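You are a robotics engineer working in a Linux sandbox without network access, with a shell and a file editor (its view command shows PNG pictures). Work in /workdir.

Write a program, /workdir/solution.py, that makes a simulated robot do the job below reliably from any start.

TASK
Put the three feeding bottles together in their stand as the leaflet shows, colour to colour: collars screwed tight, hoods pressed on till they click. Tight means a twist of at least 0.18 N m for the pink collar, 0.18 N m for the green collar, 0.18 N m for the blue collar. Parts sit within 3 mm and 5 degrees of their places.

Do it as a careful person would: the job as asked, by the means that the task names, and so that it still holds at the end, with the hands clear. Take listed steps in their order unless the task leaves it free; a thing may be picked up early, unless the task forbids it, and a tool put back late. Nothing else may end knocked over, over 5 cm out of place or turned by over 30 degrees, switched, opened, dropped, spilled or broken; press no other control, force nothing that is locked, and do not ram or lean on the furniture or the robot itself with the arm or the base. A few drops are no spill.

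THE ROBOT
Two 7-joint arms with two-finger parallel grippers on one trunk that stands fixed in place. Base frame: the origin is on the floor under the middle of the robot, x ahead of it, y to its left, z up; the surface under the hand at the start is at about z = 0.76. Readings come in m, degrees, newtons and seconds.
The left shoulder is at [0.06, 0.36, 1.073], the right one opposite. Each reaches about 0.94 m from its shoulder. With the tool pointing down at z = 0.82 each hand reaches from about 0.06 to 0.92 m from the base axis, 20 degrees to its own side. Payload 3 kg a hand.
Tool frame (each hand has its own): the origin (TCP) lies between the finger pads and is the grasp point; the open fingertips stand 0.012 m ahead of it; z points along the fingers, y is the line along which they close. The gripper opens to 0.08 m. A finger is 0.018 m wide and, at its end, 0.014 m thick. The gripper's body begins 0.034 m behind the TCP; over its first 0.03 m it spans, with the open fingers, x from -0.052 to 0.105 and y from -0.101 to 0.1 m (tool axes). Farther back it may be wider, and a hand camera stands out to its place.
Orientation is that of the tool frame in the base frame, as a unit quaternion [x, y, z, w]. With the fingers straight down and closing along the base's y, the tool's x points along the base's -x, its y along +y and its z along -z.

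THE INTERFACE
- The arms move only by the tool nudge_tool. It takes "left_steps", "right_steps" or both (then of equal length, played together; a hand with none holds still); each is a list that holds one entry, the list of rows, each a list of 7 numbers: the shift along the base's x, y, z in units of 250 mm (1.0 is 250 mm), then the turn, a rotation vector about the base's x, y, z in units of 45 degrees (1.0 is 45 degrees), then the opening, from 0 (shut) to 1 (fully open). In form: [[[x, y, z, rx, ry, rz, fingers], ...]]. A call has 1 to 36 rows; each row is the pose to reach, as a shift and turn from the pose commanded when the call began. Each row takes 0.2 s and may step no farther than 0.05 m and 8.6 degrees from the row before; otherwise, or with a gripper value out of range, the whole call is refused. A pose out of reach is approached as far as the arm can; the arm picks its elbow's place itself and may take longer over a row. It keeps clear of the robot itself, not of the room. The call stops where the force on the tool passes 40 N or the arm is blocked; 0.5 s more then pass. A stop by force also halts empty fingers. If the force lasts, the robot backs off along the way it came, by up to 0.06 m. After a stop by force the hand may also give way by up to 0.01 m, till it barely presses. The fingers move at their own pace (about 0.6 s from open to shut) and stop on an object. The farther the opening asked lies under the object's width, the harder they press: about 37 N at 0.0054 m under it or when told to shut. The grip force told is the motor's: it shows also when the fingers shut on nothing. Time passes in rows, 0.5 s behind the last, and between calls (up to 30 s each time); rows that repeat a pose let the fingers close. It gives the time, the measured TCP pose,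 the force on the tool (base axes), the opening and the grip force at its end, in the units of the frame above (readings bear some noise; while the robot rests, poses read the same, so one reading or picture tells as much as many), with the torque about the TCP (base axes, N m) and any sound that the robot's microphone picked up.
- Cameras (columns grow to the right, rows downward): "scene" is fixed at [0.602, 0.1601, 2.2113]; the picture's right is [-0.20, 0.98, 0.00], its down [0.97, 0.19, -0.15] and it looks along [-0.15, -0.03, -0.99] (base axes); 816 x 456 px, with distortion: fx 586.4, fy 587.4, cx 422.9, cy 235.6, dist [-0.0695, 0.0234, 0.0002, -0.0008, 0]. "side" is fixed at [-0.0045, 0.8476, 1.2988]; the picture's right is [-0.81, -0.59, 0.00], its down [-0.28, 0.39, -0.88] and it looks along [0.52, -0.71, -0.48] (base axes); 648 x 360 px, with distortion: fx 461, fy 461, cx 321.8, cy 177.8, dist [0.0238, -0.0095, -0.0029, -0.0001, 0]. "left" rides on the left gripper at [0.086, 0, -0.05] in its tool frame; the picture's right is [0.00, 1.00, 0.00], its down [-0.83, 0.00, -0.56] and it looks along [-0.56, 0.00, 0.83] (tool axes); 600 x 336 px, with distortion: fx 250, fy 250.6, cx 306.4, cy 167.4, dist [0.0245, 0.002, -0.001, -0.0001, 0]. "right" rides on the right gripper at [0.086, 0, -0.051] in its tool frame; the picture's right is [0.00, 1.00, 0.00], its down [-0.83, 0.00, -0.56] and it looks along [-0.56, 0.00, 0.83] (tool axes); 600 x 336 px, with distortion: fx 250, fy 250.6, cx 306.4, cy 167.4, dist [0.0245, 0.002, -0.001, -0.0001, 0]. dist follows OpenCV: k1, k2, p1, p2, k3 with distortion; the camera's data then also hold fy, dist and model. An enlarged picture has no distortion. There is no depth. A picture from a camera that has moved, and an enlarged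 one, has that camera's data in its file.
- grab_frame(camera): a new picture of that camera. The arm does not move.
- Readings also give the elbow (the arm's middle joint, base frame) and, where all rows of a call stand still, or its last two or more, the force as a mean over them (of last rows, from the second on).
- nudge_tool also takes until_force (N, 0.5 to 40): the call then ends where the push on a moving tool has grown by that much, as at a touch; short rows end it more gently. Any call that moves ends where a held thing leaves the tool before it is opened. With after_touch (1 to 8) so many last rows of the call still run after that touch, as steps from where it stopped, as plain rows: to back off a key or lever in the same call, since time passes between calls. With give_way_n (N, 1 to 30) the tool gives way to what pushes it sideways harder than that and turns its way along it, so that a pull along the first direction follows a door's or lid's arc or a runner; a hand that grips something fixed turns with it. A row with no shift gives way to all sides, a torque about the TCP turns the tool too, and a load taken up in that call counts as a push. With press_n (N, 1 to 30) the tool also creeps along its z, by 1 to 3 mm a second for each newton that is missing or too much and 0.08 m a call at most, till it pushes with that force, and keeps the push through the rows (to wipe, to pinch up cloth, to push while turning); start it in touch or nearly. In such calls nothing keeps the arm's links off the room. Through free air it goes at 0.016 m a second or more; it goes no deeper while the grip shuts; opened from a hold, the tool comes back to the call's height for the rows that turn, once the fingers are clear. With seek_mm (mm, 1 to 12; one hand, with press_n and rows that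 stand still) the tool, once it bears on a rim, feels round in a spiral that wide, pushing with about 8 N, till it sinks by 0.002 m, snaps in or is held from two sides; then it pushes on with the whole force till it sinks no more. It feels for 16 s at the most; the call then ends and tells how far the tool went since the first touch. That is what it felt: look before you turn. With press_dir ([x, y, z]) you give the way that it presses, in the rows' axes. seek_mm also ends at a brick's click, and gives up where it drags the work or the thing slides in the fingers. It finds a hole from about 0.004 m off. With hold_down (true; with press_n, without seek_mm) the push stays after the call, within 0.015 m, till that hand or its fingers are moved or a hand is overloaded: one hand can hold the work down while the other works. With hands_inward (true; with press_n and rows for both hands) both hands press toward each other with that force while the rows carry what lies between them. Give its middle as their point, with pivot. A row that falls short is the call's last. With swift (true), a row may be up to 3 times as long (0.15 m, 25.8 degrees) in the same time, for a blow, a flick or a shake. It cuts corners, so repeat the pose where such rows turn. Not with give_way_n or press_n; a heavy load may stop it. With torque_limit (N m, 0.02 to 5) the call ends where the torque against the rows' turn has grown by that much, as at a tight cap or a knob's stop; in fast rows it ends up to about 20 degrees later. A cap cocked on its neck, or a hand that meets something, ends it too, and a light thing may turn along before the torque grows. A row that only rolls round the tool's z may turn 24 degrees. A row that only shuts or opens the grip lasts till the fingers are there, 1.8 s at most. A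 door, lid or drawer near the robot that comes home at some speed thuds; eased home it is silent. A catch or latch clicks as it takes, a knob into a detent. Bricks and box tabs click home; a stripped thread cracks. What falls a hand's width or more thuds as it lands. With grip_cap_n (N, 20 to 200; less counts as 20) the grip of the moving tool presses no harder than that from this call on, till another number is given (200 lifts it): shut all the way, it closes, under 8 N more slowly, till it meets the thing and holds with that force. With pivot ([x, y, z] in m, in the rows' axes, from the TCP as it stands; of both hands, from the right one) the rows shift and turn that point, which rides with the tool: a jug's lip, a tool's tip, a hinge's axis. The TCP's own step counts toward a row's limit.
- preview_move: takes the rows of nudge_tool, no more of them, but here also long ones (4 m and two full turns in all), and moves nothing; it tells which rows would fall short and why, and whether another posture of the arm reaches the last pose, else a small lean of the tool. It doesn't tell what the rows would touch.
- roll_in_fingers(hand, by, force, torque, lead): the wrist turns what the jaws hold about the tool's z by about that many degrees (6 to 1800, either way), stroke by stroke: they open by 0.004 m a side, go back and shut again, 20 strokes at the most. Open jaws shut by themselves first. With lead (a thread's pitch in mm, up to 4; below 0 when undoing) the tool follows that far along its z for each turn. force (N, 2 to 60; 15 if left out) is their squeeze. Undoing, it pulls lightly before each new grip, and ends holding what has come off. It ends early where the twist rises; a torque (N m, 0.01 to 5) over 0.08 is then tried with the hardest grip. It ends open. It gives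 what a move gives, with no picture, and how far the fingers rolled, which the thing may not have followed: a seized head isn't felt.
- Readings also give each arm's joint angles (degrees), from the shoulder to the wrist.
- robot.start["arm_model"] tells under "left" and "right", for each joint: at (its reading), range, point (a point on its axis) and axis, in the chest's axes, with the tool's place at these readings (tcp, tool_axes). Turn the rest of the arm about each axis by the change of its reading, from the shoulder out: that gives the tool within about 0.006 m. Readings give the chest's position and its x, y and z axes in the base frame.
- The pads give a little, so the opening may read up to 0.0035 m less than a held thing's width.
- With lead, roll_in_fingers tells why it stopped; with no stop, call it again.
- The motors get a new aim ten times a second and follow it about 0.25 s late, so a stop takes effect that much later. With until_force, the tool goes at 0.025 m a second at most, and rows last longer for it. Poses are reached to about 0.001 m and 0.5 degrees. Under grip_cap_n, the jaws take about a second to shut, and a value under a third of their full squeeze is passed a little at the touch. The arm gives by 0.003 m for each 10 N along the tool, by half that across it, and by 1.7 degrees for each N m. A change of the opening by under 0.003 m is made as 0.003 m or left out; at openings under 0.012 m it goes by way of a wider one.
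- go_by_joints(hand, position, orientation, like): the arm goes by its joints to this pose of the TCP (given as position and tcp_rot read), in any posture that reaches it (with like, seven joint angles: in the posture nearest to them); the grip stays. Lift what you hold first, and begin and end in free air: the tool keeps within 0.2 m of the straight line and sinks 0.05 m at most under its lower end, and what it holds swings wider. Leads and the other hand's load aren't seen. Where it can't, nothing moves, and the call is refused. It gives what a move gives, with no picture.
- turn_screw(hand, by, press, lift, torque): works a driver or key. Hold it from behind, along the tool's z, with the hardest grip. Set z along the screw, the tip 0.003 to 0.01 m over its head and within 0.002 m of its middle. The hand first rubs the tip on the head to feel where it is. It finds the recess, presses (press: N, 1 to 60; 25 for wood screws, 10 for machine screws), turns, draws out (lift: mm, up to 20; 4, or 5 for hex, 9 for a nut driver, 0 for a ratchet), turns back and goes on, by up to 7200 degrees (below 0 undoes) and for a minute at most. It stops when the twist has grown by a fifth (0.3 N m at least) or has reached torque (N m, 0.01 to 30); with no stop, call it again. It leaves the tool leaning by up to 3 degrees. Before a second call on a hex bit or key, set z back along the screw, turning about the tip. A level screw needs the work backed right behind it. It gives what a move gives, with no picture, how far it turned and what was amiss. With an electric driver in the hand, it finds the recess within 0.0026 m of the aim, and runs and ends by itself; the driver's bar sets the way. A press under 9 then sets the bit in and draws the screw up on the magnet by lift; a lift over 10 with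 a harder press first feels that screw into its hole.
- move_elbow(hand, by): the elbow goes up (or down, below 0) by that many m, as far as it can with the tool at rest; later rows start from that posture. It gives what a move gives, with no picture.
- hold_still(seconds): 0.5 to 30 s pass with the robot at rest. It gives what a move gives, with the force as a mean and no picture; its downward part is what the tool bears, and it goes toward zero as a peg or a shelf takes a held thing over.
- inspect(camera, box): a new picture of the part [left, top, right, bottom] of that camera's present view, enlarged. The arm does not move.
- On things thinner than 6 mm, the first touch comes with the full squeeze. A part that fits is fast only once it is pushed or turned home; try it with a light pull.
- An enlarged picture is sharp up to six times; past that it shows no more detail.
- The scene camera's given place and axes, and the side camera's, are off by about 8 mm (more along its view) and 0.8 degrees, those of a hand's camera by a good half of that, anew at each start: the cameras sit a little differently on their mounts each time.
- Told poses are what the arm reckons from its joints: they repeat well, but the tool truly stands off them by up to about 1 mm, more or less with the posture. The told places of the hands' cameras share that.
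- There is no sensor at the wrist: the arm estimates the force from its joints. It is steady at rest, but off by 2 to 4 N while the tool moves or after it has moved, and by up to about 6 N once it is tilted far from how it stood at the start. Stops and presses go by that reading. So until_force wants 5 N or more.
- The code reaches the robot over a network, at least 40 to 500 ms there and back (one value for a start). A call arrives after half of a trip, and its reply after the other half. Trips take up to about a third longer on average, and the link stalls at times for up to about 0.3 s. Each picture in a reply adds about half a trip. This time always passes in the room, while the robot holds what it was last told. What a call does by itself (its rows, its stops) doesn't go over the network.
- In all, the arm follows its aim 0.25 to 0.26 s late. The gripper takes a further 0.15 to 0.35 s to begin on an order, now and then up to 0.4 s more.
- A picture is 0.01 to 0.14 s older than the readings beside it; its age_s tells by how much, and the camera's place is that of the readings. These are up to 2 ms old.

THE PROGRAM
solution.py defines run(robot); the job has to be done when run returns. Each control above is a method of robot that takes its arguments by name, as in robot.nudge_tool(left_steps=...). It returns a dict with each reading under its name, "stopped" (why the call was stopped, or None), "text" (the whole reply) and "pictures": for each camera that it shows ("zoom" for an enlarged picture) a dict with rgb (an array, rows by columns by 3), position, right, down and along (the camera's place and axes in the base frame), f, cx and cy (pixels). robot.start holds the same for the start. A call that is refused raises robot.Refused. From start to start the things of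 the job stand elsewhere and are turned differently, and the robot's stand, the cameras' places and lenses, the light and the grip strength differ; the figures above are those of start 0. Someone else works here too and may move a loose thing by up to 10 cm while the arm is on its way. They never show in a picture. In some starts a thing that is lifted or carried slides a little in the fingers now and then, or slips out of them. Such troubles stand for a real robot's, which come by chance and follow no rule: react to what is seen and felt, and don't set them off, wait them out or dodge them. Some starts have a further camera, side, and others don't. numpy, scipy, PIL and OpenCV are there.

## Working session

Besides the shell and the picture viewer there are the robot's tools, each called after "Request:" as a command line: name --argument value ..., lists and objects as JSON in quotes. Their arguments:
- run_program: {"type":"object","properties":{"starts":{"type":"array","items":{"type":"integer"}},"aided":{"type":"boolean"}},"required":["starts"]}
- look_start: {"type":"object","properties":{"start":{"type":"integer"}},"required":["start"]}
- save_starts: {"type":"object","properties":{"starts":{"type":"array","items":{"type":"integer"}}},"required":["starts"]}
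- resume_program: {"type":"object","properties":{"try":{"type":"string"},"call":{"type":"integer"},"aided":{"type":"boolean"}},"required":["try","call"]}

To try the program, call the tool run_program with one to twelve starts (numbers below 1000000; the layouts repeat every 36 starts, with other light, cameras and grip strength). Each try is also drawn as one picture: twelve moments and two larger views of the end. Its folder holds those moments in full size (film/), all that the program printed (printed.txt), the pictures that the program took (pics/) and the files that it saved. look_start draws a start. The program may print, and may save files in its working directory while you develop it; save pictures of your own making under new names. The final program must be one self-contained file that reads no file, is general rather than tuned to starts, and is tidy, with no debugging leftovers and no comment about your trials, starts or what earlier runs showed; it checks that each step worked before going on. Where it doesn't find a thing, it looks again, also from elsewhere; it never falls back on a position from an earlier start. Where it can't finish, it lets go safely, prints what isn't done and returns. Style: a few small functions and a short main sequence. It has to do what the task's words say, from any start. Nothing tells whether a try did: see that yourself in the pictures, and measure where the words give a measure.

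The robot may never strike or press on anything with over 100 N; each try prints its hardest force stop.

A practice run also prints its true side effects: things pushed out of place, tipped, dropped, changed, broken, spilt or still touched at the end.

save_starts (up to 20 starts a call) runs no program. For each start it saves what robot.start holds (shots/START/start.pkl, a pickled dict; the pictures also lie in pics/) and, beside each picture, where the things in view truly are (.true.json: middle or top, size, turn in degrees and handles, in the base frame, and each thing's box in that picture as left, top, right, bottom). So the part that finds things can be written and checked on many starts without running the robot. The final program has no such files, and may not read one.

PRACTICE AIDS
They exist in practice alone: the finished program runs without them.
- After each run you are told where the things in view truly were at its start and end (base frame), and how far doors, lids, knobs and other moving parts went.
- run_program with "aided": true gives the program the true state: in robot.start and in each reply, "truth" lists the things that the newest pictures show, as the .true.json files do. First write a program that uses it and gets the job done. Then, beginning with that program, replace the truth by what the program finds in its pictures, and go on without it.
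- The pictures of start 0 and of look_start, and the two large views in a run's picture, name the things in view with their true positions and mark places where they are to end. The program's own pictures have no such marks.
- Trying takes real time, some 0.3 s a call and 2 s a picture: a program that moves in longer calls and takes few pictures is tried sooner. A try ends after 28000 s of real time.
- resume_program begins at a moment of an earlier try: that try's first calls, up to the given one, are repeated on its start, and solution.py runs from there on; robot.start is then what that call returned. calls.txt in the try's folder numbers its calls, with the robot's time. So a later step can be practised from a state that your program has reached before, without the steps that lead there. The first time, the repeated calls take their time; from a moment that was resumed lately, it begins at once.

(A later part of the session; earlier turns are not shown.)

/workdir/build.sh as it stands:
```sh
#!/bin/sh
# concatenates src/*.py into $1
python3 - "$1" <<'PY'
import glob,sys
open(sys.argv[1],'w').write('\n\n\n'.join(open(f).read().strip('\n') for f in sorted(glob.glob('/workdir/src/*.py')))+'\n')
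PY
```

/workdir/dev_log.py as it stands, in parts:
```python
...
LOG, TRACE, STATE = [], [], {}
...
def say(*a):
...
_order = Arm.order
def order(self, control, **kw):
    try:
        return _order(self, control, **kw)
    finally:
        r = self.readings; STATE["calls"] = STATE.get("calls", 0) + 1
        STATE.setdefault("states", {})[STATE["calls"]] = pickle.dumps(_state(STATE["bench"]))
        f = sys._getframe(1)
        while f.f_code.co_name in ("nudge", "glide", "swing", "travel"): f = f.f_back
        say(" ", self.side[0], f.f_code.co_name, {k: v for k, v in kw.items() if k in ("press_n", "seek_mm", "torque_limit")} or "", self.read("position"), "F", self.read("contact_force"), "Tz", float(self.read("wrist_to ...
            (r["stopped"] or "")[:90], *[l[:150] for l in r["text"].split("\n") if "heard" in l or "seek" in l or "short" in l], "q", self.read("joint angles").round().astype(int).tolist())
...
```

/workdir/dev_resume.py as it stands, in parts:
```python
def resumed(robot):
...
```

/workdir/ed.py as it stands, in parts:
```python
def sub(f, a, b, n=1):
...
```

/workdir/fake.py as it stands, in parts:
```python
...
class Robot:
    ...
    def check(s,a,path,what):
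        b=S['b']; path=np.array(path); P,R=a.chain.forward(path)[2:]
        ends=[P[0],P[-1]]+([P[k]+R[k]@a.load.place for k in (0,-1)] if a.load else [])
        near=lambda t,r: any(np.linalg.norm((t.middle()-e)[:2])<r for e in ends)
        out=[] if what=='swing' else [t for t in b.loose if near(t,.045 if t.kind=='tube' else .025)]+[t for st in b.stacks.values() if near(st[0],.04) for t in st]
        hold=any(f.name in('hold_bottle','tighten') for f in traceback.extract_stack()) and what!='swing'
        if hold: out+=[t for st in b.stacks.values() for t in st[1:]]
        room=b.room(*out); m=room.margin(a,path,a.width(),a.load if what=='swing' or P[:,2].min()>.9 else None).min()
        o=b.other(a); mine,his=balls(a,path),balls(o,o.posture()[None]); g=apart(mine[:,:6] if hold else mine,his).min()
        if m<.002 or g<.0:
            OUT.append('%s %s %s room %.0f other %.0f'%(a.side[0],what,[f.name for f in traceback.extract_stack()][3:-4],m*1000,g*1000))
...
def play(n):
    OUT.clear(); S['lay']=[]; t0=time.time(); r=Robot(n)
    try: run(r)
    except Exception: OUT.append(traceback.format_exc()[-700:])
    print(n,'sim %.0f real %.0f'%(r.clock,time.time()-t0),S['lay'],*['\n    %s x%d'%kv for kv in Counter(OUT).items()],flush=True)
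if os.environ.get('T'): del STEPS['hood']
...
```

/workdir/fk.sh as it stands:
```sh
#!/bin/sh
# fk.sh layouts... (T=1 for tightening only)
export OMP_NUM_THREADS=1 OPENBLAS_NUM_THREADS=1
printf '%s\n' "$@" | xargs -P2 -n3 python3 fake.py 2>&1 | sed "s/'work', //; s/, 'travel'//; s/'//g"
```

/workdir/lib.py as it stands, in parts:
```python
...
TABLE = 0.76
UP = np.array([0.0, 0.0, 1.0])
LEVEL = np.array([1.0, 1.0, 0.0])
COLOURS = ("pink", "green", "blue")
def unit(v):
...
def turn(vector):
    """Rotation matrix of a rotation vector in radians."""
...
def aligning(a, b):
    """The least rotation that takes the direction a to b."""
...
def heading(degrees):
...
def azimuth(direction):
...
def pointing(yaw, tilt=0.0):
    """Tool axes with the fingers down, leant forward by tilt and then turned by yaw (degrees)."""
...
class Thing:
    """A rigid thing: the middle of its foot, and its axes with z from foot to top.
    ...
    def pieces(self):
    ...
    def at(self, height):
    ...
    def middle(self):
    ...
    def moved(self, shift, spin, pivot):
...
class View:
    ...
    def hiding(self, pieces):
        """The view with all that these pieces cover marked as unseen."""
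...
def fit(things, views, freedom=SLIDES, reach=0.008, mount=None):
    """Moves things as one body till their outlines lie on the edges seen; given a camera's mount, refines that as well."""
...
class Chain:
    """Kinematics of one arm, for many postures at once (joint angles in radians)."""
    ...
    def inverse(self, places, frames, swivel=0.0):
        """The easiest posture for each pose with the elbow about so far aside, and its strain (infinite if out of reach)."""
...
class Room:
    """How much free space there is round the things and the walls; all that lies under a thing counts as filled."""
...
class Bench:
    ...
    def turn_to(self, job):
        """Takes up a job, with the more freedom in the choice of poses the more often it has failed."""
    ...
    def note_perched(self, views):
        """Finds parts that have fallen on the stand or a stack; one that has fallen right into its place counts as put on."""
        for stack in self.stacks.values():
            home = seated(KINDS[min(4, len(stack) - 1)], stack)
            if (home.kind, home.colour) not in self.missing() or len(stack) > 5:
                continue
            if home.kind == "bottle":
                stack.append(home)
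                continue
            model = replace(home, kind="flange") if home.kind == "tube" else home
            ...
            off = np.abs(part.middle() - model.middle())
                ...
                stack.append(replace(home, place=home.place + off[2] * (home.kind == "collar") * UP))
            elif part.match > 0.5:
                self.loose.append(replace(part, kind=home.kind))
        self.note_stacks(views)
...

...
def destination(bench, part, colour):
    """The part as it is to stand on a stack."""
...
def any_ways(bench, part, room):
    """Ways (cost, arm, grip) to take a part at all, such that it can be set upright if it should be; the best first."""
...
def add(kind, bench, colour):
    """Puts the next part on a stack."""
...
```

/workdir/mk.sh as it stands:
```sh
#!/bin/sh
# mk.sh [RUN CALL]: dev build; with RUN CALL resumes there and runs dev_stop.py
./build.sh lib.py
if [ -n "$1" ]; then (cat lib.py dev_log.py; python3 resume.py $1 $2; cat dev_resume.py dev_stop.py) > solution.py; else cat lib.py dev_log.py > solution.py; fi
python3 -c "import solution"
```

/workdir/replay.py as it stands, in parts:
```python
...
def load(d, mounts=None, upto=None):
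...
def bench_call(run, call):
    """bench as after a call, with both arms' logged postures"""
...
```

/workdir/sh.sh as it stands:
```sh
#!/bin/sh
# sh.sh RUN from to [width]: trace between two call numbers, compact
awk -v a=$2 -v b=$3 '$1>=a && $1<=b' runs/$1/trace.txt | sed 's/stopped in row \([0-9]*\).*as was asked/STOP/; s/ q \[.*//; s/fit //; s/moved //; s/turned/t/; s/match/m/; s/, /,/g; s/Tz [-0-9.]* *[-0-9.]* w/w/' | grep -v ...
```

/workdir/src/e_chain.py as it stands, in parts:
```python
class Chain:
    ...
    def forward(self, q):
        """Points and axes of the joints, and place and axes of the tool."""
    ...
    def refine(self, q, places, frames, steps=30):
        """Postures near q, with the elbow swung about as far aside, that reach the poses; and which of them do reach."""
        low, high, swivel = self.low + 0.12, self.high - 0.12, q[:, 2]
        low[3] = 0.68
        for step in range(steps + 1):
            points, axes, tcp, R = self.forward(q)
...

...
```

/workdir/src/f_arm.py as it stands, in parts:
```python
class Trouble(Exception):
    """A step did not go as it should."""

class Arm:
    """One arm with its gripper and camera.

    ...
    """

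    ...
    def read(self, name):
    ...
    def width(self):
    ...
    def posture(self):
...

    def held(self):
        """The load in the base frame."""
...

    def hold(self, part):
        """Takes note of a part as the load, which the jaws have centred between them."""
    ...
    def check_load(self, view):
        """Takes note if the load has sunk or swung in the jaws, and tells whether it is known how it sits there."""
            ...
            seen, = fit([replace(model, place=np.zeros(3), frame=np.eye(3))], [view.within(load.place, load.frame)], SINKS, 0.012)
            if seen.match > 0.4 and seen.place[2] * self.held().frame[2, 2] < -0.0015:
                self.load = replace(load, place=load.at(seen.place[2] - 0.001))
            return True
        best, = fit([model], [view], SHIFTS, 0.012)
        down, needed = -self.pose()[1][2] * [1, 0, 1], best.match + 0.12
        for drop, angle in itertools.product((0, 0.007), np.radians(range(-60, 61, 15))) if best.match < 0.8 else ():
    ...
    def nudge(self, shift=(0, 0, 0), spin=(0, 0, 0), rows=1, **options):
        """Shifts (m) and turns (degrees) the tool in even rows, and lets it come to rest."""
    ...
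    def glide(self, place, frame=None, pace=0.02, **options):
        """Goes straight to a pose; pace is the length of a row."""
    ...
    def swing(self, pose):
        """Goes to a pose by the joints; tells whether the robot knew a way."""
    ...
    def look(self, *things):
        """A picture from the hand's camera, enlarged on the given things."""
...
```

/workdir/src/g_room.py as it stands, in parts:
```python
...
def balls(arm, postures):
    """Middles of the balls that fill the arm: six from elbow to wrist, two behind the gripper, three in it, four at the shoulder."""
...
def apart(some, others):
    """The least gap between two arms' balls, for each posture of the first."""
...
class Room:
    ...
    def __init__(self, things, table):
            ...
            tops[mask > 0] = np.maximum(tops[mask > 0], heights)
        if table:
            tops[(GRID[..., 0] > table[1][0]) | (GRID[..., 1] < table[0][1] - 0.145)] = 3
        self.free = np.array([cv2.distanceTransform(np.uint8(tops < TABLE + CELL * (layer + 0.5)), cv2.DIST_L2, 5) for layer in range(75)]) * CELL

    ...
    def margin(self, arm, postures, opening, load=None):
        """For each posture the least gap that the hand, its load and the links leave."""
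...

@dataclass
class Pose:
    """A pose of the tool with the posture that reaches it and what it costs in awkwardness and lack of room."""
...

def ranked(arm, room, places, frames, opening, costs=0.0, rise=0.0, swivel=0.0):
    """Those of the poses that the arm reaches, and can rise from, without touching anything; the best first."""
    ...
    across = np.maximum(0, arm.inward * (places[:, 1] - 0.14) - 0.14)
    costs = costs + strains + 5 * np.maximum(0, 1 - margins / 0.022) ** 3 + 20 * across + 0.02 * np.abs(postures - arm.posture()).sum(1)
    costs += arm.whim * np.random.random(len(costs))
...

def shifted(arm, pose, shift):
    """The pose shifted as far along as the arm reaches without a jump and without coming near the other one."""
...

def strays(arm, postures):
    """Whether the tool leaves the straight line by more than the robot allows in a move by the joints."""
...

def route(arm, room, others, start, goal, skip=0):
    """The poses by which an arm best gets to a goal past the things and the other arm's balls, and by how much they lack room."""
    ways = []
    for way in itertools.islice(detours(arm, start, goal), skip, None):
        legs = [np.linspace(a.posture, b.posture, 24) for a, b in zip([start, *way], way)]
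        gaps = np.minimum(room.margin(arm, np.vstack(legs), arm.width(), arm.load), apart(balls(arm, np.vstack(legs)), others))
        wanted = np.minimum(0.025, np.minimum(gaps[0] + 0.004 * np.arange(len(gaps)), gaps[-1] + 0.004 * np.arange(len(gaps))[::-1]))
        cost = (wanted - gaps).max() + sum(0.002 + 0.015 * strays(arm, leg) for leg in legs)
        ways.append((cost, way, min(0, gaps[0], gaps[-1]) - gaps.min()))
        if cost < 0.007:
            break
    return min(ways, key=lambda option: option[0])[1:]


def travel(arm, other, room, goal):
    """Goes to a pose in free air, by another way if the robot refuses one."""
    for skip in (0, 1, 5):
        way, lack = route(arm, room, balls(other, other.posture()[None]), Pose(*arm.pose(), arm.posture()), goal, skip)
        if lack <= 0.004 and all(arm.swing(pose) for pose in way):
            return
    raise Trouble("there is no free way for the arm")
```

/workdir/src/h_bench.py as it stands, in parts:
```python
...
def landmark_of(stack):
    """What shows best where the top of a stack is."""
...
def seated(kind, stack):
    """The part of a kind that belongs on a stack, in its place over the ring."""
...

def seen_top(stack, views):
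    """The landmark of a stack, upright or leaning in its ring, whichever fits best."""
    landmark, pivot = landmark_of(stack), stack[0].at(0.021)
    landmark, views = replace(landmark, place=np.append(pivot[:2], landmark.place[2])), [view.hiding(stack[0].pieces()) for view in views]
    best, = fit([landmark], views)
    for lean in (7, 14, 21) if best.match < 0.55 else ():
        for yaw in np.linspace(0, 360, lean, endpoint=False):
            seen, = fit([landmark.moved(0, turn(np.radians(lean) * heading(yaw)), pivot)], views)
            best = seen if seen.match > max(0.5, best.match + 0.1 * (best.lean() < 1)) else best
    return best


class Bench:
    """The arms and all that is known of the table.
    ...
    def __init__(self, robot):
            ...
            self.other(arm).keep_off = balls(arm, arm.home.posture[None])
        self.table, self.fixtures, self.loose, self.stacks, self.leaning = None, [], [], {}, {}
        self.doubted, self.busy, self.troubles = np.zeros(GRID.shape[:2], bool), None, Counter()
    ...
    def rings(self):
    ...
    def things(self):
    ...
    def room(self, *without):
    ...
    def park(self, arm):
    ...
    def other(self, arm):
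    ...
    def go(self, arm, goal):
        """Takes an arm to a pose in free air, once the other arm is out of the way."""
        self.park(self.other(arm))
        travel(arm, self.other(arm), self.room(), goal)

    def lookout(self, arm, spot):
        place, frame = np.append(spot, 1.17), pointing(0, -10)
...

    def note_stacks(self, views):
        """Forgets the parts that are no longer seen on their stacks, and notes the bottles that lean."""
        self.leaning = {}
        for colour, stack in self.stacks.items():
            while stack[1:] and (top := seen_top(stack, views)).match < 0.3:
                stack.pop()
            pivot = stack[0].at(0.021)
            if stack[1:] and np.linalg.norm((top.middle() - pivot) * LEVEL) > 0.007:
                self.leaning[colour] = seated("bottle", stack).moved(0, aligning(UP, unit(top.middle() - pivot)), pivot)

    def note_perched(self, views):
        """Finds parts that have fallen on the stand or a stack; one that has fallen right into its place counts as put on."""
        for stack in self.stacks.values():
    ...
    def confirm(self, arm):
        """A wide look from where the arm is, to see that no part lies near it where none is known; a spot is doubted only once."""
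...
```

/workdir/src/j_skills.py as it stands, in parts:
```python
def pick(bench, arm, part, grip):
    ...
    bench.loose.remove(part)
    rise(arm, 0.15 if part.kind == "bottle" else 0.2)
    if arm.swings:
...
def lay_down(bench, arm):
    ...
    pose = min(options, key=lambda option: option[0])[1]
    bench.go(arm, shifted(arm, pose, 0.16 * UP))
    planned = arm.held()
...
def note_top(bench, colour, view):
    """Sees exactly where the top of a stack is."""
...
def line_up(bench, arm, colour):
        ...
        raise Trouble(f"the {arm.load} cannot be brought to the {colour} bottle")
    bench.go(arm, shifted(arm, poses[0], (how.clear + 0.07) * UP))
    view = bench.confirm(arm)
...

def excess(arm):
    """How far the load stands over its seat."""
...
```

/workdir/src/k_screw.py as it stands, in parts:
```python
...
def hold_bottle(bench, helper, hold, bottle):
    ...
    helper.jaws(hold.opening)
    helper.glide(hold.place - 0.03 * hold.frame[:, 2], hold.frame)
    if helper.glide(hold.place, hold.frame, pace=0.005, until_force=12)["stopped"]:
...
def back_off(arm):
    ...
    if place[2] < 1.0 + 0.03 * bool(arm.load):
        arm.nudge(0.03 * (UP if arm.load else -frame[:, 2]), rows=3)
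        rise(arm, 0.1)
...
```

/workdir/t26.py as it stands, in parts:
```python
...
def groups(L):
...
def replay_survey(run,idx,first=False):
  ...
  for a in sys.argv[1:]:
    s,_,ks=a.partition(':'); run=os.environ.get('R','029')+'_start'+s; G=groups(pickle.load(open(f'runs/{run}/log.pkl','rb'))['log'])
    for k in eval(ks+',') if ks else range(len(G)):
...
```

```bash
cd /workdir; cat ed.py
cat > e1.py <<'E'
from ed import *
sub('e_chain.py','''        low[3] = 0.68
''','''        low[3:5], high[4] = (0.68, -2.25), 2.25
''')
between('g_room.py','def shifted(','def strays(','''def shifted(arm, pose, shift, room=None):
    """The pose shifted as far as the arm reaches without a jump, clear of the other one and, given a room, of its things."""
    count = 12 + int(np.linalg.norm(shift) / 0.03)
    places = pose.place + np.linspace(np.zeros(3), shift, count)
    postures, reached = arm.chain.refine(np.tile(pose.posture, (count, 1)), places, np.tile(pose.frame, (count, 1, 1)))
    blocked = np.abs(np.diff(postures, axis=0, prepend=pose.posture[None])).max(1) > 0.4
    if room:
        blocked |= ~reached | (room.margin(arm, postures, arm.width(), arm.load) < 0.018)
    good = np.flatnonzero(reached & (blocked.cumsum() == 0) & (apart(balls(arm, postures), arm.keep_off) > 0.01))
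    return replace(pose, place=places[good[-1]], posture=postures[good[-1]]) if len(good) else pose


def drawn_back(arm, pose):
    """The pose from which a hand comes to a grip on a stack, and to which it withdraws."""
    return shifted(arm, shifted(arm, pose, -0.04 * pose.frame[:, 2]), 0.1 * UP)


def slide(arm, pose):
    """Shifts the tool, at a gentle pace, to the place of a pose."""
    shift = pose.place - arm.pose()[0]
    if np.linalg.norm(shift) > 0.003:
        arm.nudge(shift, rows=min(35, 1 + int(np.linalg.norm(shift) / 0.022)))


def rise(arm, by):
    """Lifts the tool straight up, as far as the arm reaches."""
    slide(arm, shifted(arm, arm.stance(), max(0, by) * UP))


def level_way(arm, room, aim):
    """The poses of the level way over the table, straight or round a corner, that ends nearest to an aim."""
    start = arm.stance()
    shift = (aim - start.place) * LEVEL
    end = shifted(arm, start, shift, room)
    ways = [(np.linalg.norm((aim - end.place) * LEVEL), [end])]
    for share, aside in itertools.product((0.15, 0.5, 0.85), (0.07, -0.07, 0.13, -0.13)) if ways[0][0] > 0.14 else ():
        corner = shifted(arm, start, share * shift + aside * np.cross(UP, unit(shift)), room)
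        if corner.place[0] > min(start.place[0], room.near_edge + 0.06):
            end = shifted(arm, corner, (aim - corner.place) * LEVEL, room)
            ways.append((np.linalg.norm((aim - end.place) * LEVEL) + 0.3 * abs(aside), [corner, end]))
    return min(ways, key=lambda way: way[0])[1]


def carry(arm, room, aim):
    """Takes a load toward a place, lifting it only as far as it takes to clear what lies on the way."""
    for height in (0.03, 0.07, 0.145):
        climb = TABLE + height - np.vstack(arm.held().pieces())[:, 2].min()
        if climb > -0.015 and np.linalg.norm((aim - arm.pose()[0]) * LEVEL) > 0.02:
            rise(arm, climb)
            for pose in level_way(arm, room, aim):
                slide(arm, pose)
    rise(arm, aim[2] - arm.pose()[0][2])


def detours(arm, start, goal):
    """Lists of poses that lead from a start to a goal: straight, over the top or round the arm's own side."""
    yield [goal]
    halfway = (start.posture + goal.posture) / 2
    poses = start, Pose(*(value[0] for value in arm.chain.forward(halfway[None])[2:]), halfway), goal
    for far, aside, height in ((0.8, 0, max(start.place[2], goal.place[2]) + 0.06), (0.48, 0, 1.2), (0.48, 0.15, 1.0), (0.48, 0.15, 1.2)):
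        first, between, last = (shifted(arm, pose, [min(0, far - pose.place[0]), -arm.inward * aside, max(0, height - pose.place[2])])
                                for pose in poses)
        yield from ([between, goal], [first, goal], [last, goal], [first, last, goal])


''')
between('g_room.py','def route(',None,'''def route(arm, room, others, start, goal, skip=0):
    """The poses by which an arm best gets to a goal past the things and the other arm's balls, and by how much they lack room."""
    ways = []
    for way in itertools.islice(detours(arm, start, goal), skip, None):
        legs = [np.linspace(a.posture, b.posture, 30) for a, b in zip([start, *way], way)]
        gaps = np.minimum(room.margin(arm, np.vstack(legs), arm.width(), arm.load), apart(balls(arm, np.vstack(legs)), others))
        wanted = np.minimum(0.02, np.minimum(gaps[0] + 0.003 * np.arange(len(gaps)), gaps[-1] + 0.003 * np.arange(len(gaps))[::-1]))
        lack = min(0.01, gaps[0], gaps[-1]) - gaps.min()
        cost = (wanted - gaps).max() + 2 * max(0, lack) + sum(0.002 + 0.015 * strays(arm, leg) for leg in legs)
        ways.append((cost, way, lack))
        if cost < 0.007:
            break
    return min(ways, key=lambda option: option[0])[1:]


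def travel(arm, other, room, goal):
    """Goes to a pose in free air, by another way if the robot refuses one."""
    for skip in (0, 1, 5, 9):
        way, lack = route(arm, room, balls(other, other.posture()[None]), arm.stance(), goal, skip)
        if lack < 0.005 and all(arm.swing(pose) for pose in way):
            return
    raise Trouble("there is no free way for the arm")
''')
# Pose moves up to the arm
s=open('src/g_room.py').read(); a=s.index('@dataclass\nclass Pose'); b=s.index('def ranked('); pose=s[a:b]; open('src/g_room.py','w').write(s[:a]+s[b:])
sub('f_arm.py','class Arm:\n',pose+'class Arm:\n')
sub('f_arm.py','''    def held(self):''','''    def stance(self):
        return Pose(*self.pose(), self.posture())

    def held(self):''')
sub('g_room.py','''        if table:
''','''        if table:
            self.near_edge = table[0][0]
''')
sub('g_room.py','0.02 * np.abs(postures - arm.posture())','0.04 * np.abs(postures - arm.posture())')
sub('h_bench.py','''        self.park(self.other(arm))
        travel(''','''        self.park(self.other(arm))
        if arm.load:
            carry(arm, self.room(), goal.place)
        travel(''')
sub('j_skills.py','rise(arm, 0.15 if part.kind == "bottle" else 0.2)','rise(arm, 0.03)')
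sub('j_skills.py','shifted(arm, pose, 0.16 * UP))','shifted(arm, pose, 0.065 * UP))')
between('j_skills.py','    bench.go(arm, shifted(arm, poses[0], (how.clear','def excess(','''    bench.go(arm, shifted(arm, poses[0], (how.clear + 0.035) * UP))
    bench.confirm(arm)
    for _ in range(4):
        view = arm.look(arm.held(), *(bench.rings() if arm.load.kind == "bottle" else [landmark_of(bench.stacks[colour])]))
        if arm.load.kind != "tube":
            note_top(bench, colour, view)
        if not arm.check_load(view) or arm.held().lean() > 15:
            break
        frame = aligning(arm.held().frame[:, 2], UP) @ arm.pose()[1]
        place = destination(bench, arm.load, colour).place - frame @ arm.load.place
        if np.linalg.norm((place - arm.pose()[0]) * LEVEL) < 0.005:
            return arm.glide(place + (how.clear + 0.008) * UP, frame)
        arm.glide(place + (how.clear + 0.025) * UP, frame)
    raise Trouble(f"the {arm.load} does not stay put in the fingers")


''')
sub('k_screw.py','''        arm.nudge(0.03 * (UP if arm.load else -frame[:, 2]), rows=3)''','''        slide(arm, shifted(arm, arm.stance(), 0.04 * (UP if arm.load else -frame[:, 2])))''')
sub('k_screw.py','hold.place - 0.03 * hold.frame[:, 2]','hold.place - 0.04 * hold.frame[:, 2]')
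sub('f_arm.py','''            if seen.match > 0.4 and seen.place[2] * self.held().frame[2, 2] < -0.0015:
                self.load = replace(load, place=load.at(seen.place[2] - 0.001))
''','''            if seen.match > 0.4 and seen.place[2] * self.held().frame[2, 2] < -0.0015:
                self.load = replace(load, place=load.at(seen.place[2] - 0.001))
            if seen.match > 0.6 and load.kind != "bottle":
                self.load.place[1] = np.clip(load.place[1] + 0.8 * seen.place[1], -0.002, 0.002)
''')
between('h_bench.py','def seen_top(','class Bench','''def seen_top(stack, views):
    """The landmark of a stack, upright or tipped in its ring, whichever fits best."""
    ring, landmark = stack[0], landmark_of(stack)
    landmark, views = replace(landmark, place=np.append(ring.place[:2], landmark.place[2])), [view.hiding(ring.pieces()) for view in views]
    best, = fit([landmark], views)
    for lean in (6, 12, 18, 24) if best.match < 0.55 else ():
        for yaw in np.linspace(0, 360, lean, endpoint=False):
            seen, = fit([landmark.moved(0, turn(np.radians(lean) * heading(yaw + 90)), ring.at(0.028) + 0.027 * heading(yaw))], views)
            best = seen if seen.match > max(0.5, best.match + 0.1 * (best.lean() < 1)) else best
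    return best


''')
between('h_bench.py','    def note_stacks(','    def note_perched(','''    def note_stacks(self, views):
        """Strikes off the parts that are not seen on their stacks, and notes the bottles that lean."""
        self.leaning = {}
        for colour, stack in self.stacks.items():
            stack += self.struck.pop(colour, [])
            while stack[1:] and (top := seen_top(stack, views)).match < 0.3:
                self.struck.setdefault(colour, []).insert(0, stack.pop())
            if stack[1:] and np.linalg.norm((top.middle() - stack[0].place) * LEVEL) > 0.007:
                foot = np.append(stack[0].place[:2], landmark_of(stack).place[2])
                self.leaning[colour] = seated("bottle", stack).moved(top.place - foot, top.frame, foot)

''')
sub('h_bench.py','''self.table, self.fixtures, self.loose, self.stacks, self.leaning = None, [], [], {}, {}''','''self.table, self.fixtures, self.loose, self.stacks, self.struck, self.leaning = None, [], [], {}, {}, {}''')
E
python3 e1.py; grep -n 'struck\|def note_perched' -A0 src/h_bench.py
```

```text
def sub(f, a, b, n=1):
    p='src/'+f+'.py'; s=open(p).read(); assert s.count(a)>=1, (f,a[:60]); assert n==0 or s.count(a)==n,(f,a[:60],s.count(a)); open(p,'w').write(s.replace(a,b))
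def between(f, a, b, new):
    p='src/'+f+'.py'; s=open(p).read(); i=s.index(a); j=s.index(b,i) if b else len(s); open(p,'w').write(s[:i]+new+s[j:])
174:    def note_perched(self, views):Traceback (most recent call last):
  File "/workdir/e1.py", line 2, in <module>
    sub('e_chain.py','''        low[3] = 0.68
    ~~~^^^^^^^^^^^^^^^^^^^^^^^^^^^^^^^^^^^^^^
    ''','''        low[3:5], high[4] = (0.68, -2.25), 2.25
    ^^^^^^^^^^^^^^^^^^^^^^^^^^^^^^^^^^^^^^^^^^^^^^^^^^^^^^
    ''')
    ^^^^
  File "/workdir/ed.py", line 2, in sub
    p='src/'+f+'.py'; s=open(p).read(); assert s.count(a)>=1, (f,a[:60]); assert n==0 or s.count(a)==n,(f,a[:60],s.count(a)); open(p,'w').write(s.replace(a,b))
                        ~~~~^^^
FileNotFoundError: [Errno 2] No such file or directory: 'src/e_chain.py.py'
```

```bash
cd /workdir; sed -i "s/p='src\/'+f+'.py'/p='src\/'+f.removesuffix('.py')+'.py'/" ed.py; python3 - <<'E'
s=open('e1.py').read()
s=s.replace('''            stack += self.struck.pop(colour, [])
            while stack[1:] and (top := seen_top(stack, views)).match < 0.3:
                self.struck.setdefault(colour, []).insert(0, stack.pop())
''','''            stack += [replace(part, place=np.append(stack[0].place[:2], part.place[2])) for part in self.built.get(colour, [])[len(stack):]]
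            self.built[colour] = list(stack)
            while stack[1:] and (top := seen_top(stack, views)).match < 0.3:
                stack.pop()
''').replace('self.struck','self.built')
s+='''
sub('j_skills.py',"""    rise(arm, 0.08)
    if kind != "collar":""","""    bench.built.pop(colour, None)
    rise(arm, 0.08)
    if kind != "collar":""")
sub('h_bench.py',"""    stacks holds, for each colour, the ring and the parts put on it, and leaning the bottle if it leans in its ring;
""","""    stacks holds, for each colour, the ring and the parts seen on it, built all that was put there, and leaning the bottle if it leans;
""")
'''
open('e1.py','w').write(s)
E
python3 e1.py; ./build.sh lib.py; R=030 python3 - <<'E'
from t26 import *
for s,after in ((58,583),(55,670),(55,742)):
    run='030_start%d'%s; L=pickle.load(open(f'runs/{run}/log.pkl','rb'))['log']
    for g in [g for g in groups(L) if L[g[0]]['call']>after][:2]: replay_survey(run,g)
run='029_start37'; L=pickle.load(open(f'runs/{run}/log.pkl','rb'))['log']
for g in [g for g in groups(L) if L[g[0]]['call']>378][:1]: replay_survey(run,g)
E
```

```text
58 159 9 [4, 4, 4] [4, 4, 4] 0.92/1 0.89/37 0.64/2 {'green': 18}  4s
58 168 9 [4, 1, 4] [4, 0, 4] 0.90/1 0.29/1 0.64/1  gbo(583,152,85)0°0.58 [('tube', 'purple'), ('teat', 'amber'), ('collar', 'green')] 10s
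55 173 9 [4, 5, 0] [4, 5, 0] 1.00/38 0.73/2 abs0.00 {'pink': 12} [('bottle', 'blue')] 10s
55 182 9 [4, 5, 0] [4, 5, 0] 0.94/0 0.73/2 abs0.00  [('bottle', 'blue')] 7s
55 193 9 [4, 5, 0] [4, 5, 0] 0.96/0 0.74/2 abs0.00  pho(384,43,138)12°0.60 [('bottle', 'blue')] 7s
55 206 9 [4, 5, 0] [0, 5, 0] 0.00/0 0.72/2 abs0.00  [('bottle', 'pink'), ('bottle', 'blue'), ('tube', 'purple'), ('teat', 'amber'), ('collar', 'pink')] 23s
37 88 9 [4, 4, 4] [4, 4, 4] 0.93/1 1.00/50 0.70/0 {'green': 24}  3s
```

```bash
cd /workdir; ./sh.sh 030_start55 763 800 135 | grep -v 'seen_top' | awk '!/check_load/ || c++<3' | head -50; awk -v a=763 -v b=800 '$1>=a && $1<=b' runs/030_start55/trace.txt | grep ' look ' | awk '{printf "%s:%s%s ", $1,$4, substr($5,1,1)}'; R=030 python3 t20.py 3 55:193 55:202 55:203 55:204 55:205 55:206
```

```text
763 note_perched pink hood [-4.2,-1.5,-16.4] t 12.7 m 0.60 [0.3848,0.0434,0.8983]
763 == add hood pink
763 == pick right pink hood cost 0.7 open 0.070
764 r <genexpr> [0.3856,0.0442,1.1008] F [0.9,-0.7,0.9] w 0.0724 
766 r jaws [0.3859,0.0441,1.1006] F [0.9,-0.8,0.8] w 0.0694 
767 r pick [0.3852,0.0432,0.9552] F [-0.5,-1.0,1.7] w 0.0694 
768 pick pink hood [0.5,0.8,-13.2] t 17.7 m 0.55 [0.3853,0.0442,0.8851]
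768 pick pink hood [-0.3,0.2,0.0] t 0.0 m 0.62 [0.385,0.0444,0.8851]
769 r pick [0.386,0.0443,0.9276] F [1.3,-0.1,0.6] w 0.0694 
770 r pick [0.3863,0.0437,0.8871] F [0.7,-0.3,3.5] w 0.0694 
771 r jaws [0.3861,0.0442,0.8875] F [-0.1,0.3,3.6] w 0.0511 
772 r rise [0.3861,0.0434,1.0866] F [-0.4,0.2,-0.5] w 0.0511 
772 == line_up right pink
773 r <genexpr> [0.3899,0.0449,1.0228] F [0.8,-0.2,1.1] w 0.0511 
774 !! something on the table has moved
774 == recover
775 r back_off [0.3898,0.0447,1.0525] F [1.0,-1.4,0.3] w 0.0511 
776 r rise [0.3901,0.0448,1.1523] F [-0.2,-1.9,0.4] w 0.0511 
776 == lay_down right
777 r <genexpr> [0.4069,-0.0961,0.9488] F [-0.5,0.0,-0.3] w 0.0511 
778 !! something on the table has moved
779 r back_off [0.4065,-0.0961,0.9787] F [0.6,-1.3,-0.3] w 0.0511 
780 r rise [0.4067,-0.0965,1.0787] F [-0.1,-0.2,-0.7] w 0.0511 
781 r <genexpr> [0.3803,-0.3096,1.1704] F [0.4,1.2,-0.7] w 0.0511 
782 l <genexpr> [0.5197,0.2004,1.1702] F [-1.3,-0.8,-0.7] w 0.0582 
784 l <genexpr> [0.3709,0.4995,1.17] F [-1.7,-1.6,0.0] w 0.0582 
786 r <genexpr> [0.5203,-0.1995,1.1697] F [0.1,-0.9,0.5] w 0.051 
788 r <genexpr> [0.3596,-0.0195,1.1708] F [-0.4,0.5,0.0] w 0.051 
790 r <genexpr> [0.3797,-0.31,1.1703] F [0.5,0.2,-0.8] w 0.051 
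792 l <genexpr> [0.3304,0.2497,1.1699] F [0.5,-0.5,0.0] w 0.0582 
794 l <genexpr> [0.6008,0.4495,1.1703] F [-1.8,-3.1,0.4] w 0.0582 
796 l <genexpr> [0.3702,0.4996,1.1701] F [0.2,-2.2,-0.8] w 0.0582 
797 r <genexpr> [0.6206,-0.2199,1.1694] F [-1.2,-1.6,-0.4] w 0.051 
799 r <genexpr> [0.6003,-0.0009,1.1709] F [-1.2,0.6,-0.7] w 0.051 
800 == lay_down right
763:201r 765:202r 768:203r 774:204r 778:205r 783:206l 785:207l 787:208r 789:209r 791:210r 793:211l 795:212l 798:213r 800:214r 
```

View /workdir/v/a.png

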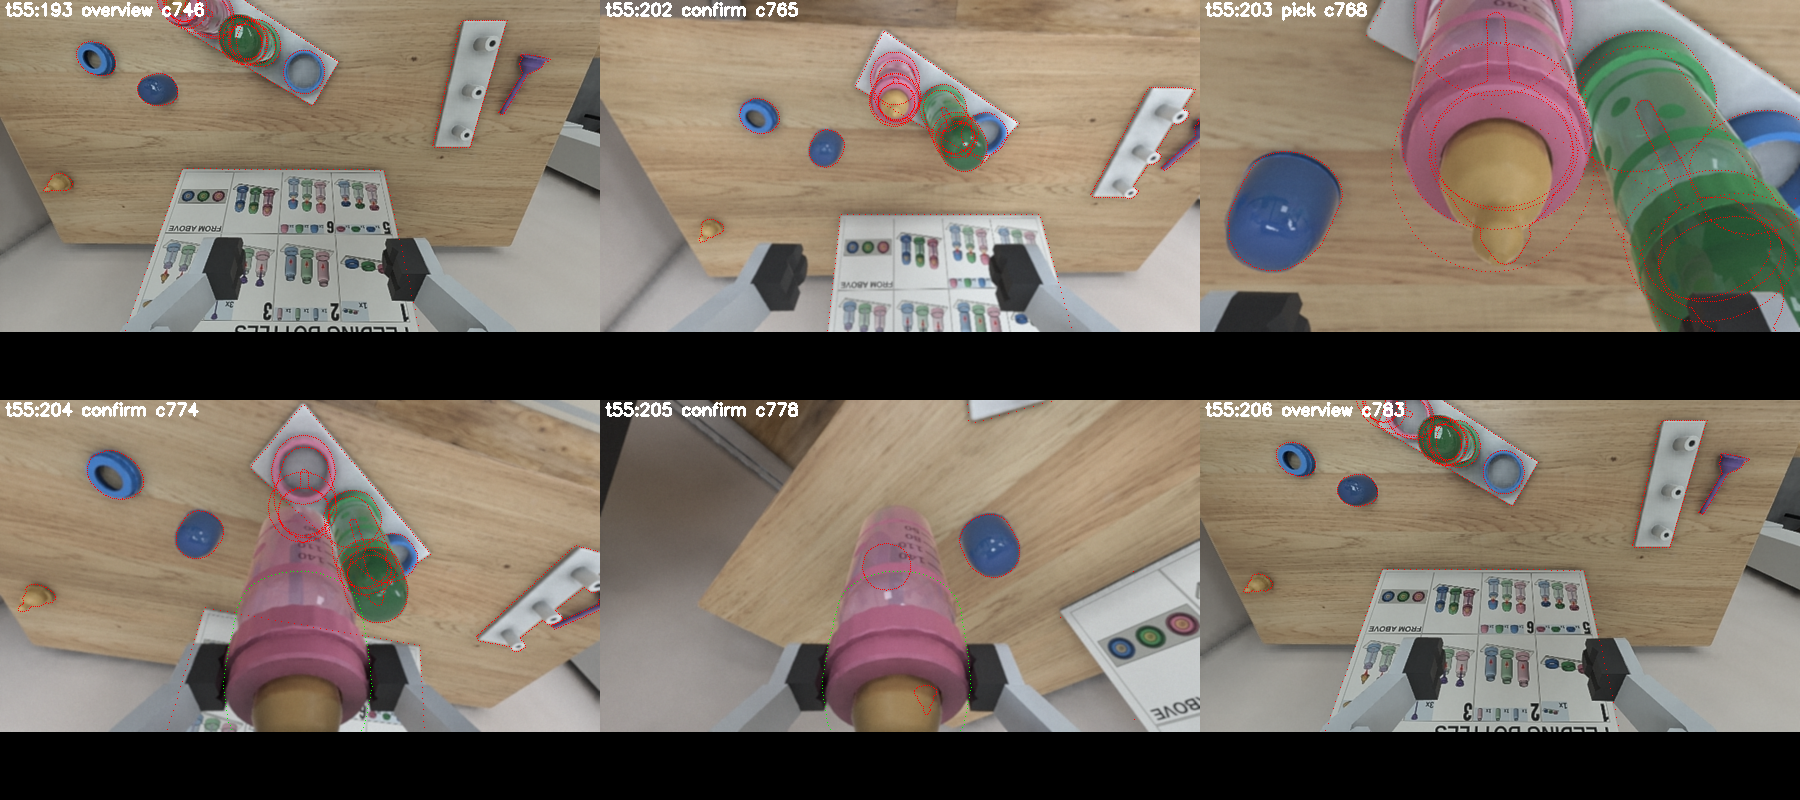

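```bash
cd /workdir; python3 - <<'E'
from ed import *
sub('h_bench.py','''            elif part.match > 0.5:
''','''            elif part.match > 0.55 and part.middle()[2] > model.middle()[2] - 0.003:
''')
s=open('fake.py').read()
s=s.replace("""        ends=[P[0],P[-1]]""","""        if a.load:
            pts=np.vstack(a.load.pieces())[::5]; low=np.array([(pts@r[2]).min()+p[2]-TABLE for p,r in zip(P,R)]); st=S['h'].setdefault(a.load.kind,np.zeros(3))
            for h,d in zip((low[1:]+low[:-1])/2,np.linalg.norm(np.diff(P,axis=0),axis=1)): st[int(h>.045)+int(h>.09)]+=d
        if any(f.name=='carry' for f in traceback.extract_stack()) and np.ptp(P[:,2])<.01: what='swing'
        ends=[P[0],P[-1]]""")
s=s.replace("S['lay']=[];","S['lay']=[]; S['h']={};").replace("S['lay'],*[","S['lay'],*[k[:2]+'/'.join('%.1f'%x for x in v) for k,v in S['h'].items()],*[")
s=s.replace("if m<.002 or g<.0:","if m<.005 or g<.0:")
open('fake.py','w').write(s)
E
./build.sh lib.py; time ./fk.sh 0 1 2 15 16 19
```

```text
0 sim 1031 real 114 [tube, tube, tube] bo0.4/0.6/0.4 tu0.9/1.1/1.8 te0.5/0.3/0.8 co0.5/0.4/1.1 ho1.2/0.4/0.9 
    short [add, line_up, go, carry, rise, slide] 8 mm x1 
    r nudge [run_down, press] room 4 other 244 x1 
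    r nudge [run_down, release_collar] room 4 other 244 x1 
    r nudge [run_down, take_collar, glide] room 4 other 172 x1 
    r nudge [run_down, press] room 4 other 174 x1
15 sim 891 real 139 [tube] bo0.7/0.4/0.2 tu0.4/0.5/1.0 te0.3/0.3/0.5 co0.3/0.1/0.7 ho0.5/0.3/0.7 
    l nudge [add, fetch, take_anyhow, pick, glide] room 4 other 463 x1 
    l nudge [add, fetch, take_anyhow, pick, rise, slide] room 4 other 463 x1 
    Trouble: no hand can get at the tube.(1, pink) x6 
    Not done: the pink bottle lacks its vent tube and all that comes after.(6, green) x1
1 sim 979 real 107 [tube, tube] bo0.7/0.5/0.2 tu0.5/1.0/1.2 te0.6/0.2/0.7 co0.6/0.6/1.0 ho1.0/0.2/1.2 
    l nudge [add, fetch, take_anyhow, pick, glide] room 4 other 470 x1 
    l nudge [add, fetch, take_anyhow, pick, rise, slide] room 4 other 470 x1 
    r nudge [run_down, take_collar, glide] room 4 other 199 x1 
    r nudge [run_down, press] room 4 other 200 x1
16 sim 992 real 122 [tube, tube] bo0.4/0.6/0.7 tu0.7/0.8/1.5 te0.5/0.6/0.9 co0.5/0.2/1.0 ho0.7/0.3/0.9 
    r nudge [run_down, take_collar, glide] room 4 other 203 x1 
    r nudge [run_down, press] room 4 other 203 x1
2 sim 961 real 125 [tube] tu0.8/1.3/1.5 bo0.4/0.6/0.9 te0.6/0.3/0.9 co0.6/0.4/1.0 ho0.5/0.3/1.2 
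    l nudge [make_room, take_anyhow, pick, glide] room 4 other 313 x1 
    l nudge [make_room, take_anyhow, pick, rise, slide] room 4 other 317 x1
19 sim 919 real 121 [] bo0.6/0.7/0.2 tu0.4/0.7/1.8 te0.4/0.4/0.9 co0.4/0.6/1.1 ho0.8/0.2/1.0 
    l nudge [add, fetch, pick, glide] room 4 other 469 x1 
    short [add, line_up, go, carry, slide] 2 mm x1
real	6m22.181s
user	11m46.310s
sys	0m14.329s
```

```bash
cd /workdir; cat > t29.py <<'E'
import fake, lib
from fake import *
_ta=lib.take_anyhow
def ta(b,p):
    w=any_ways(b,p,b.room(p)); print(p,p.middle().round(3),round(azimuth(p.frame[:,2])),[(round(c,1),a.side,np.degrees(g.posture).round().tolist(),g.opening) for c,a,g in w[:2]],flush=True)
    if not w:
        pickle.dump([dict(vars(t)) for t in b.things()],open('/tmp/th.pkl','wb'))
        for t in b.things():
            if np.linalg.norm((t.middle()-p.middle())[:2])<.2: print('   ',t,t.middle().round(3),round(azimuth(t.frame[:,0])))
        os._exit(0)
    return _ta(b,p)
lib.take_anyhow=ta
_ld=lib.lay_down
def ld(b,a):
    _ld(b,a); print('laid',b.loose[-1],b.loose[-1].middle().round(3),round(azimuth(b.loose[-1].frame[:,2])))
lib.lay_down=ld
play(15)
E
python3 t29.py
```

```text
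tube [0.443 0.449 0.778] -54 [(np.float64(5.4), 'left', [-13.0, 15.0, -0.0, 156.0, 0.0, 9.0, -38.0], 0.036), (np.float64(9.1), 'left', [-15.0, 15.0, -0.0, 157.0, 0.0, 9.0, -14.0], 0.054)]
laid tube [0.414 0.272 0.772] 0
tube [0.286 0.447 0.775] 136 []
```

```bash
cd /workdir; cat > t29.py <<'E'
from replay import *
import lib
T=[Thing(**t) for t in pickle.load(open('/tmp/th.pkl','rb'))]
b=bench_call('030_start51',50); p=[t for t in T if t.kind=='tube' and abs(t.middle()[0]-.286)<.005][0]
for t in T:
    if np.linalg.norm((t.middle()-p.middle())[:2])<.2: print('   ',t,t.middle().round(3),round(azimuth(t.frame[:,0])))
room=Room([t for t in T if t is not p],b.table); arm=b.arms[0]
print(p.at(0).round(3),p.at(.1).round(3))
for h in (.09,.058,.02):
  for yaw in (0,180):
    fr=np.array([pointing(136+yaw,t) for t in (0,20,-20,35,-35)]); pl=np.tile(p.at(h),(5,1))
    q,s=arm.chain.inverse(pl,fr); print(h,yaw,s.round(1),[np.degrees(x).round().astype(int).tolist() for x,y in zip(q,s) if y<99][:2],room.margin(arm,q,.026).round(3))
E
python3 t29.py; cat lib.py | sed 's/low\[3:5\], high\[4\] = (0.68, -2.25), 2.25/low[3] = 0.68/' > /tmp/lib2.py; cat >> t29.py <<'E'
import importlib.util
sp=importlib.util.spec_from_file_location('lib2','/tmp/lib2.py'); m=importlib.util.module_from_spec(sp); sys.modules['lib2']=m; sp.loader.exec_module(m)
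Chain.refine=m.Chain.refine
print([(round(c,1),a.side,np.degrees(g.posture).round().tolist(),g.opening) for c,a,g in any_ways(b,p,room)[:3]])
E
python3 t29.py | tail -1
```

```text
    rack [0.404 0.44  0.781] 0
    tube [0.286 0.447 0.775] 136
[0.323 0.412 0.771] [0.251 0.481 0.778]
0.09 0 [inf 1.7 inf inf 3.2] [[-12, 26, 11, 153, 129, -25, 5], [-93, 34, 11, 162, -108, -23, -202]] [ 0.008  0.     0.008 -0.053  0.002]
0.09 180 [inf inf inf 2.4 inf] [[-85, 33, 5, 163, -103, -26, -26]] [ 0.008  0.002 -0.015 -0.05   0.   ]
0.058 0 [inf inf inf 1.1 2.8] [[-12, 10, 0, 165, -50, 38, -187], [-112, 41, 29, 164, -108, -8, -202]] [-0.    -0.009  0.    -0.057 -0.005]
0.058 180 [inf inf inf inf 1.1] [[-12, 10, 0, 165, -50, 38, -7]] [-0.    -0.011 -0.009 -0.085 -0.005]
0.02 0 [1.5 1.5 1.6 0.7 inf] [[-34, 13, -1, 167, -85, 0, -174], [-19, 9, 4, 167, -51, 23, -189]] [-0.005 -0.011 -0.011 -0.065  0.   ]
0.02 180 [1.5 1.6 1.4 inf 0.6] [[8, 13, -2, 167, 85, 0, -124], [-10, 9, 0, 166, 113, 18, -167]] [-0.005 -0.011 -0.011 -0.073 -0.012]
[(np.float64(6.7), 'left', [-30.0, 6.0, -9.0, 167.0, -146.0, 9.0, 63.0], 0.054), (np.float64(6.7), 'left', [-30.0, 6.0, -9.0, 167.0, -146.0, 9.0, -117.0], 0.054), (np.float64(8.3), 'left', [15.0, 8.0, -37.0, 167.0, 157.0, 10.0, -43.0], 0.054)]
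```

```bash
cd /workdir; python3 - <<'E'
from ed import *
sub('e_chain.py','low[3:5], high[4] = (0.68, -2.25), 2.25','low[3], high[3] = 0.68, high[3] + 0.05')
between('g_room.py','def travel(',None,'''def travel(arm, other, room, goal):
    """Goes to a pose in free air; where there is no way, or the robot refuses it, it tries others from farther up and out."""
    for skip in (0, 0, 1, 5, 9):
        way, lack = route(arm, room, balls(other, other.posture()[None]), arm.stance(), goal, skip)
        if lack < 0.005 and all(arm.swing(pose) for pose in way):
            return
        rise(arm, min(0.04, 1.1 - arm.pose()[0][2]))
        slide(arm, shifted(arm, arm.stance(), np.clip([0.48, 0.1 - 0.2 * arm.inward, 0] - arm.pose()[0], -0.06, 0.06) * LEVEL, room))
    raise Trouble("there is no free way for the arm")
''')
s=open('dev_log.py').read()
s=s.replace('''    try:
        return _order(self, control, **kw)
    finally:
        r = self.readings; STATE["calls"] = STATE.get("calls", 0) + 1''','''    try:
        return _order(self, control, **kw)
    except self.robot.Refused as e:
        say("REFUSED", str(e)[:100], kw.get("position"), np.round(kw.get("like", 0)).tolist()); STATE["calls"] = STATE.get("calls", 0) - 1
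        raise
    finally:
        r = self.readings; STATE["calls"] = STATE.get("calls", 0) + 1''').replace('''in ("nudge", "glide", "swing", "travel")''','''in ("nudge", "glide", "swing", "travel", "<genexpr>", "slide")''')
open('dev_log.py','w').write(s)
E
cat > dev_stop.py <<'E'
def dev_run(robot):
    bench = resumed(robot); arm = bench.arms[0]
    bench.park(arm)
    print(*[l[:170] for l in TRACE],sep="\n"); TRACE.clear()
    bench.turn_to((0,"green")); add("bottle", bench, "green"); add("bottle", bench, "pink")
    for c in COLOURS: add("tube", bench, c)
E
./mk.sh 030_start51 76
```

```text
(no output)
```

Request:
resume_program --try "030_start51" --call 76

```text
start 51: the program ran to its end; ended at 135 s after 11 calls; force stops 0; side effects: wh fb bottle green is still touched; picture: runs/032_start51/film.png
truly, at the start (base frame, m): bottle stand middle [0.396, 0.077, 0.776], turned 26.0 degrees; pink feeding bottle middle [0.482, 0.297, 0.817], turned -99.0 degrees; vent tube middle [0.285, 0.447, 0.775], turned -134.0 degrees; teat middle [0.304, -0.342, 0.782], turned 8.0 degrees; green feeding bottle middle [0.393, 0.279, 0.817], turned -76.0 degrees; vent tube middle [0.595, 0.496, 0.771], turned -69.0 degrees; teat middle [0.591, -0.26, 0.782], turned -174.0 degrees; blue feeding bottle middle [0.307, 0.269, 0.817], turned -147.0 degrees; vent tube middle [0.443, 0.45, 0.778], turned 36.0 degrees; teat middle [0.452, -0.069, 0.782], turned 97.0 degrees; pink collar middle [0.519, -0.196, 0.769], turned -88.0 degrees; pink hood middle [0.439, -0.282, 0.785], turned 96.0 degrees; green collar middle [0.305, -0.171, 0.769], turned -74.0 degrees; green hood middle [0.561, -0.382, 0.785], turned 124.0 degrees; blue collar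 middle [0.357, -0.081, 0.769], turned -124.0 degrees; blue hood middle [0.282, -0.256, 0.785], turned -21.0 degrees
truly, at the end (base frame, m): bottle stand middle [0.396, 0.077, 0.776], turned 26.0 degrees; pink feeding bottle middle [0.482, 0.297, 0.817], turned -99.0 degrees; vent tube middle [0.285, 0.447, 0.775], turned -134.0 degrees; teat middle [0.304, -0.342, 0.782], turned 8.0 degrees; green feeding bottle middle [0.426, 0.259, 0.947], turned -145.0 degrees; vent tube middle [0.595, 0.496, 0.771], turned -69.0 degrees; teat middle [0.591, -0.26, 0.782], turned -174.0 degrees; blue feeding bottle middle [0.472, 0.114, 0.827], turned -164.0 degrees; vent tube middle [0.443, 0.45, 0.778], turned 36.0 degrees; teat middle [0.452, -0.069, 0.782], turned 97.0 degrees; pink collar middle [0.519, -0.196, 0.769], turned -88.0 degrees; pink hood middle [0.439, -0.282, 0.785], turned 96.0 degrees; green collar middle [0.305, -0.171, 0.769], turned -74.0 degrees; green hood middle [0.561, -0.382, 0.785], turned 124.0 degrees; blue collar middle [0.357, -0.081, 0.769], turned -124.0 degrees; blue hood middle [0.282, -0.256, 0.785], turned -21.0 degrees
~~~~~~~^^^^^^^
  File "solution.py", line 1659, in dev_run
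    bench.park(arm)
    ~~~~~~~~~~^^^^^
  File "solution.py", line 828, in park
    travel(arm, self.other(arm), self.room(), arm.home)
    ~~~~~~^^^^^^^^^^^^^^^^^^^^^^^^^^^^^^^^^^^^^^^^^^^^^
  File "solution.py", line 747, in travel
    raise Trouble("there is no free way for the arm")
<run_path>.Trouble: there is no free way for the arm

real 16 sim 134.0
```

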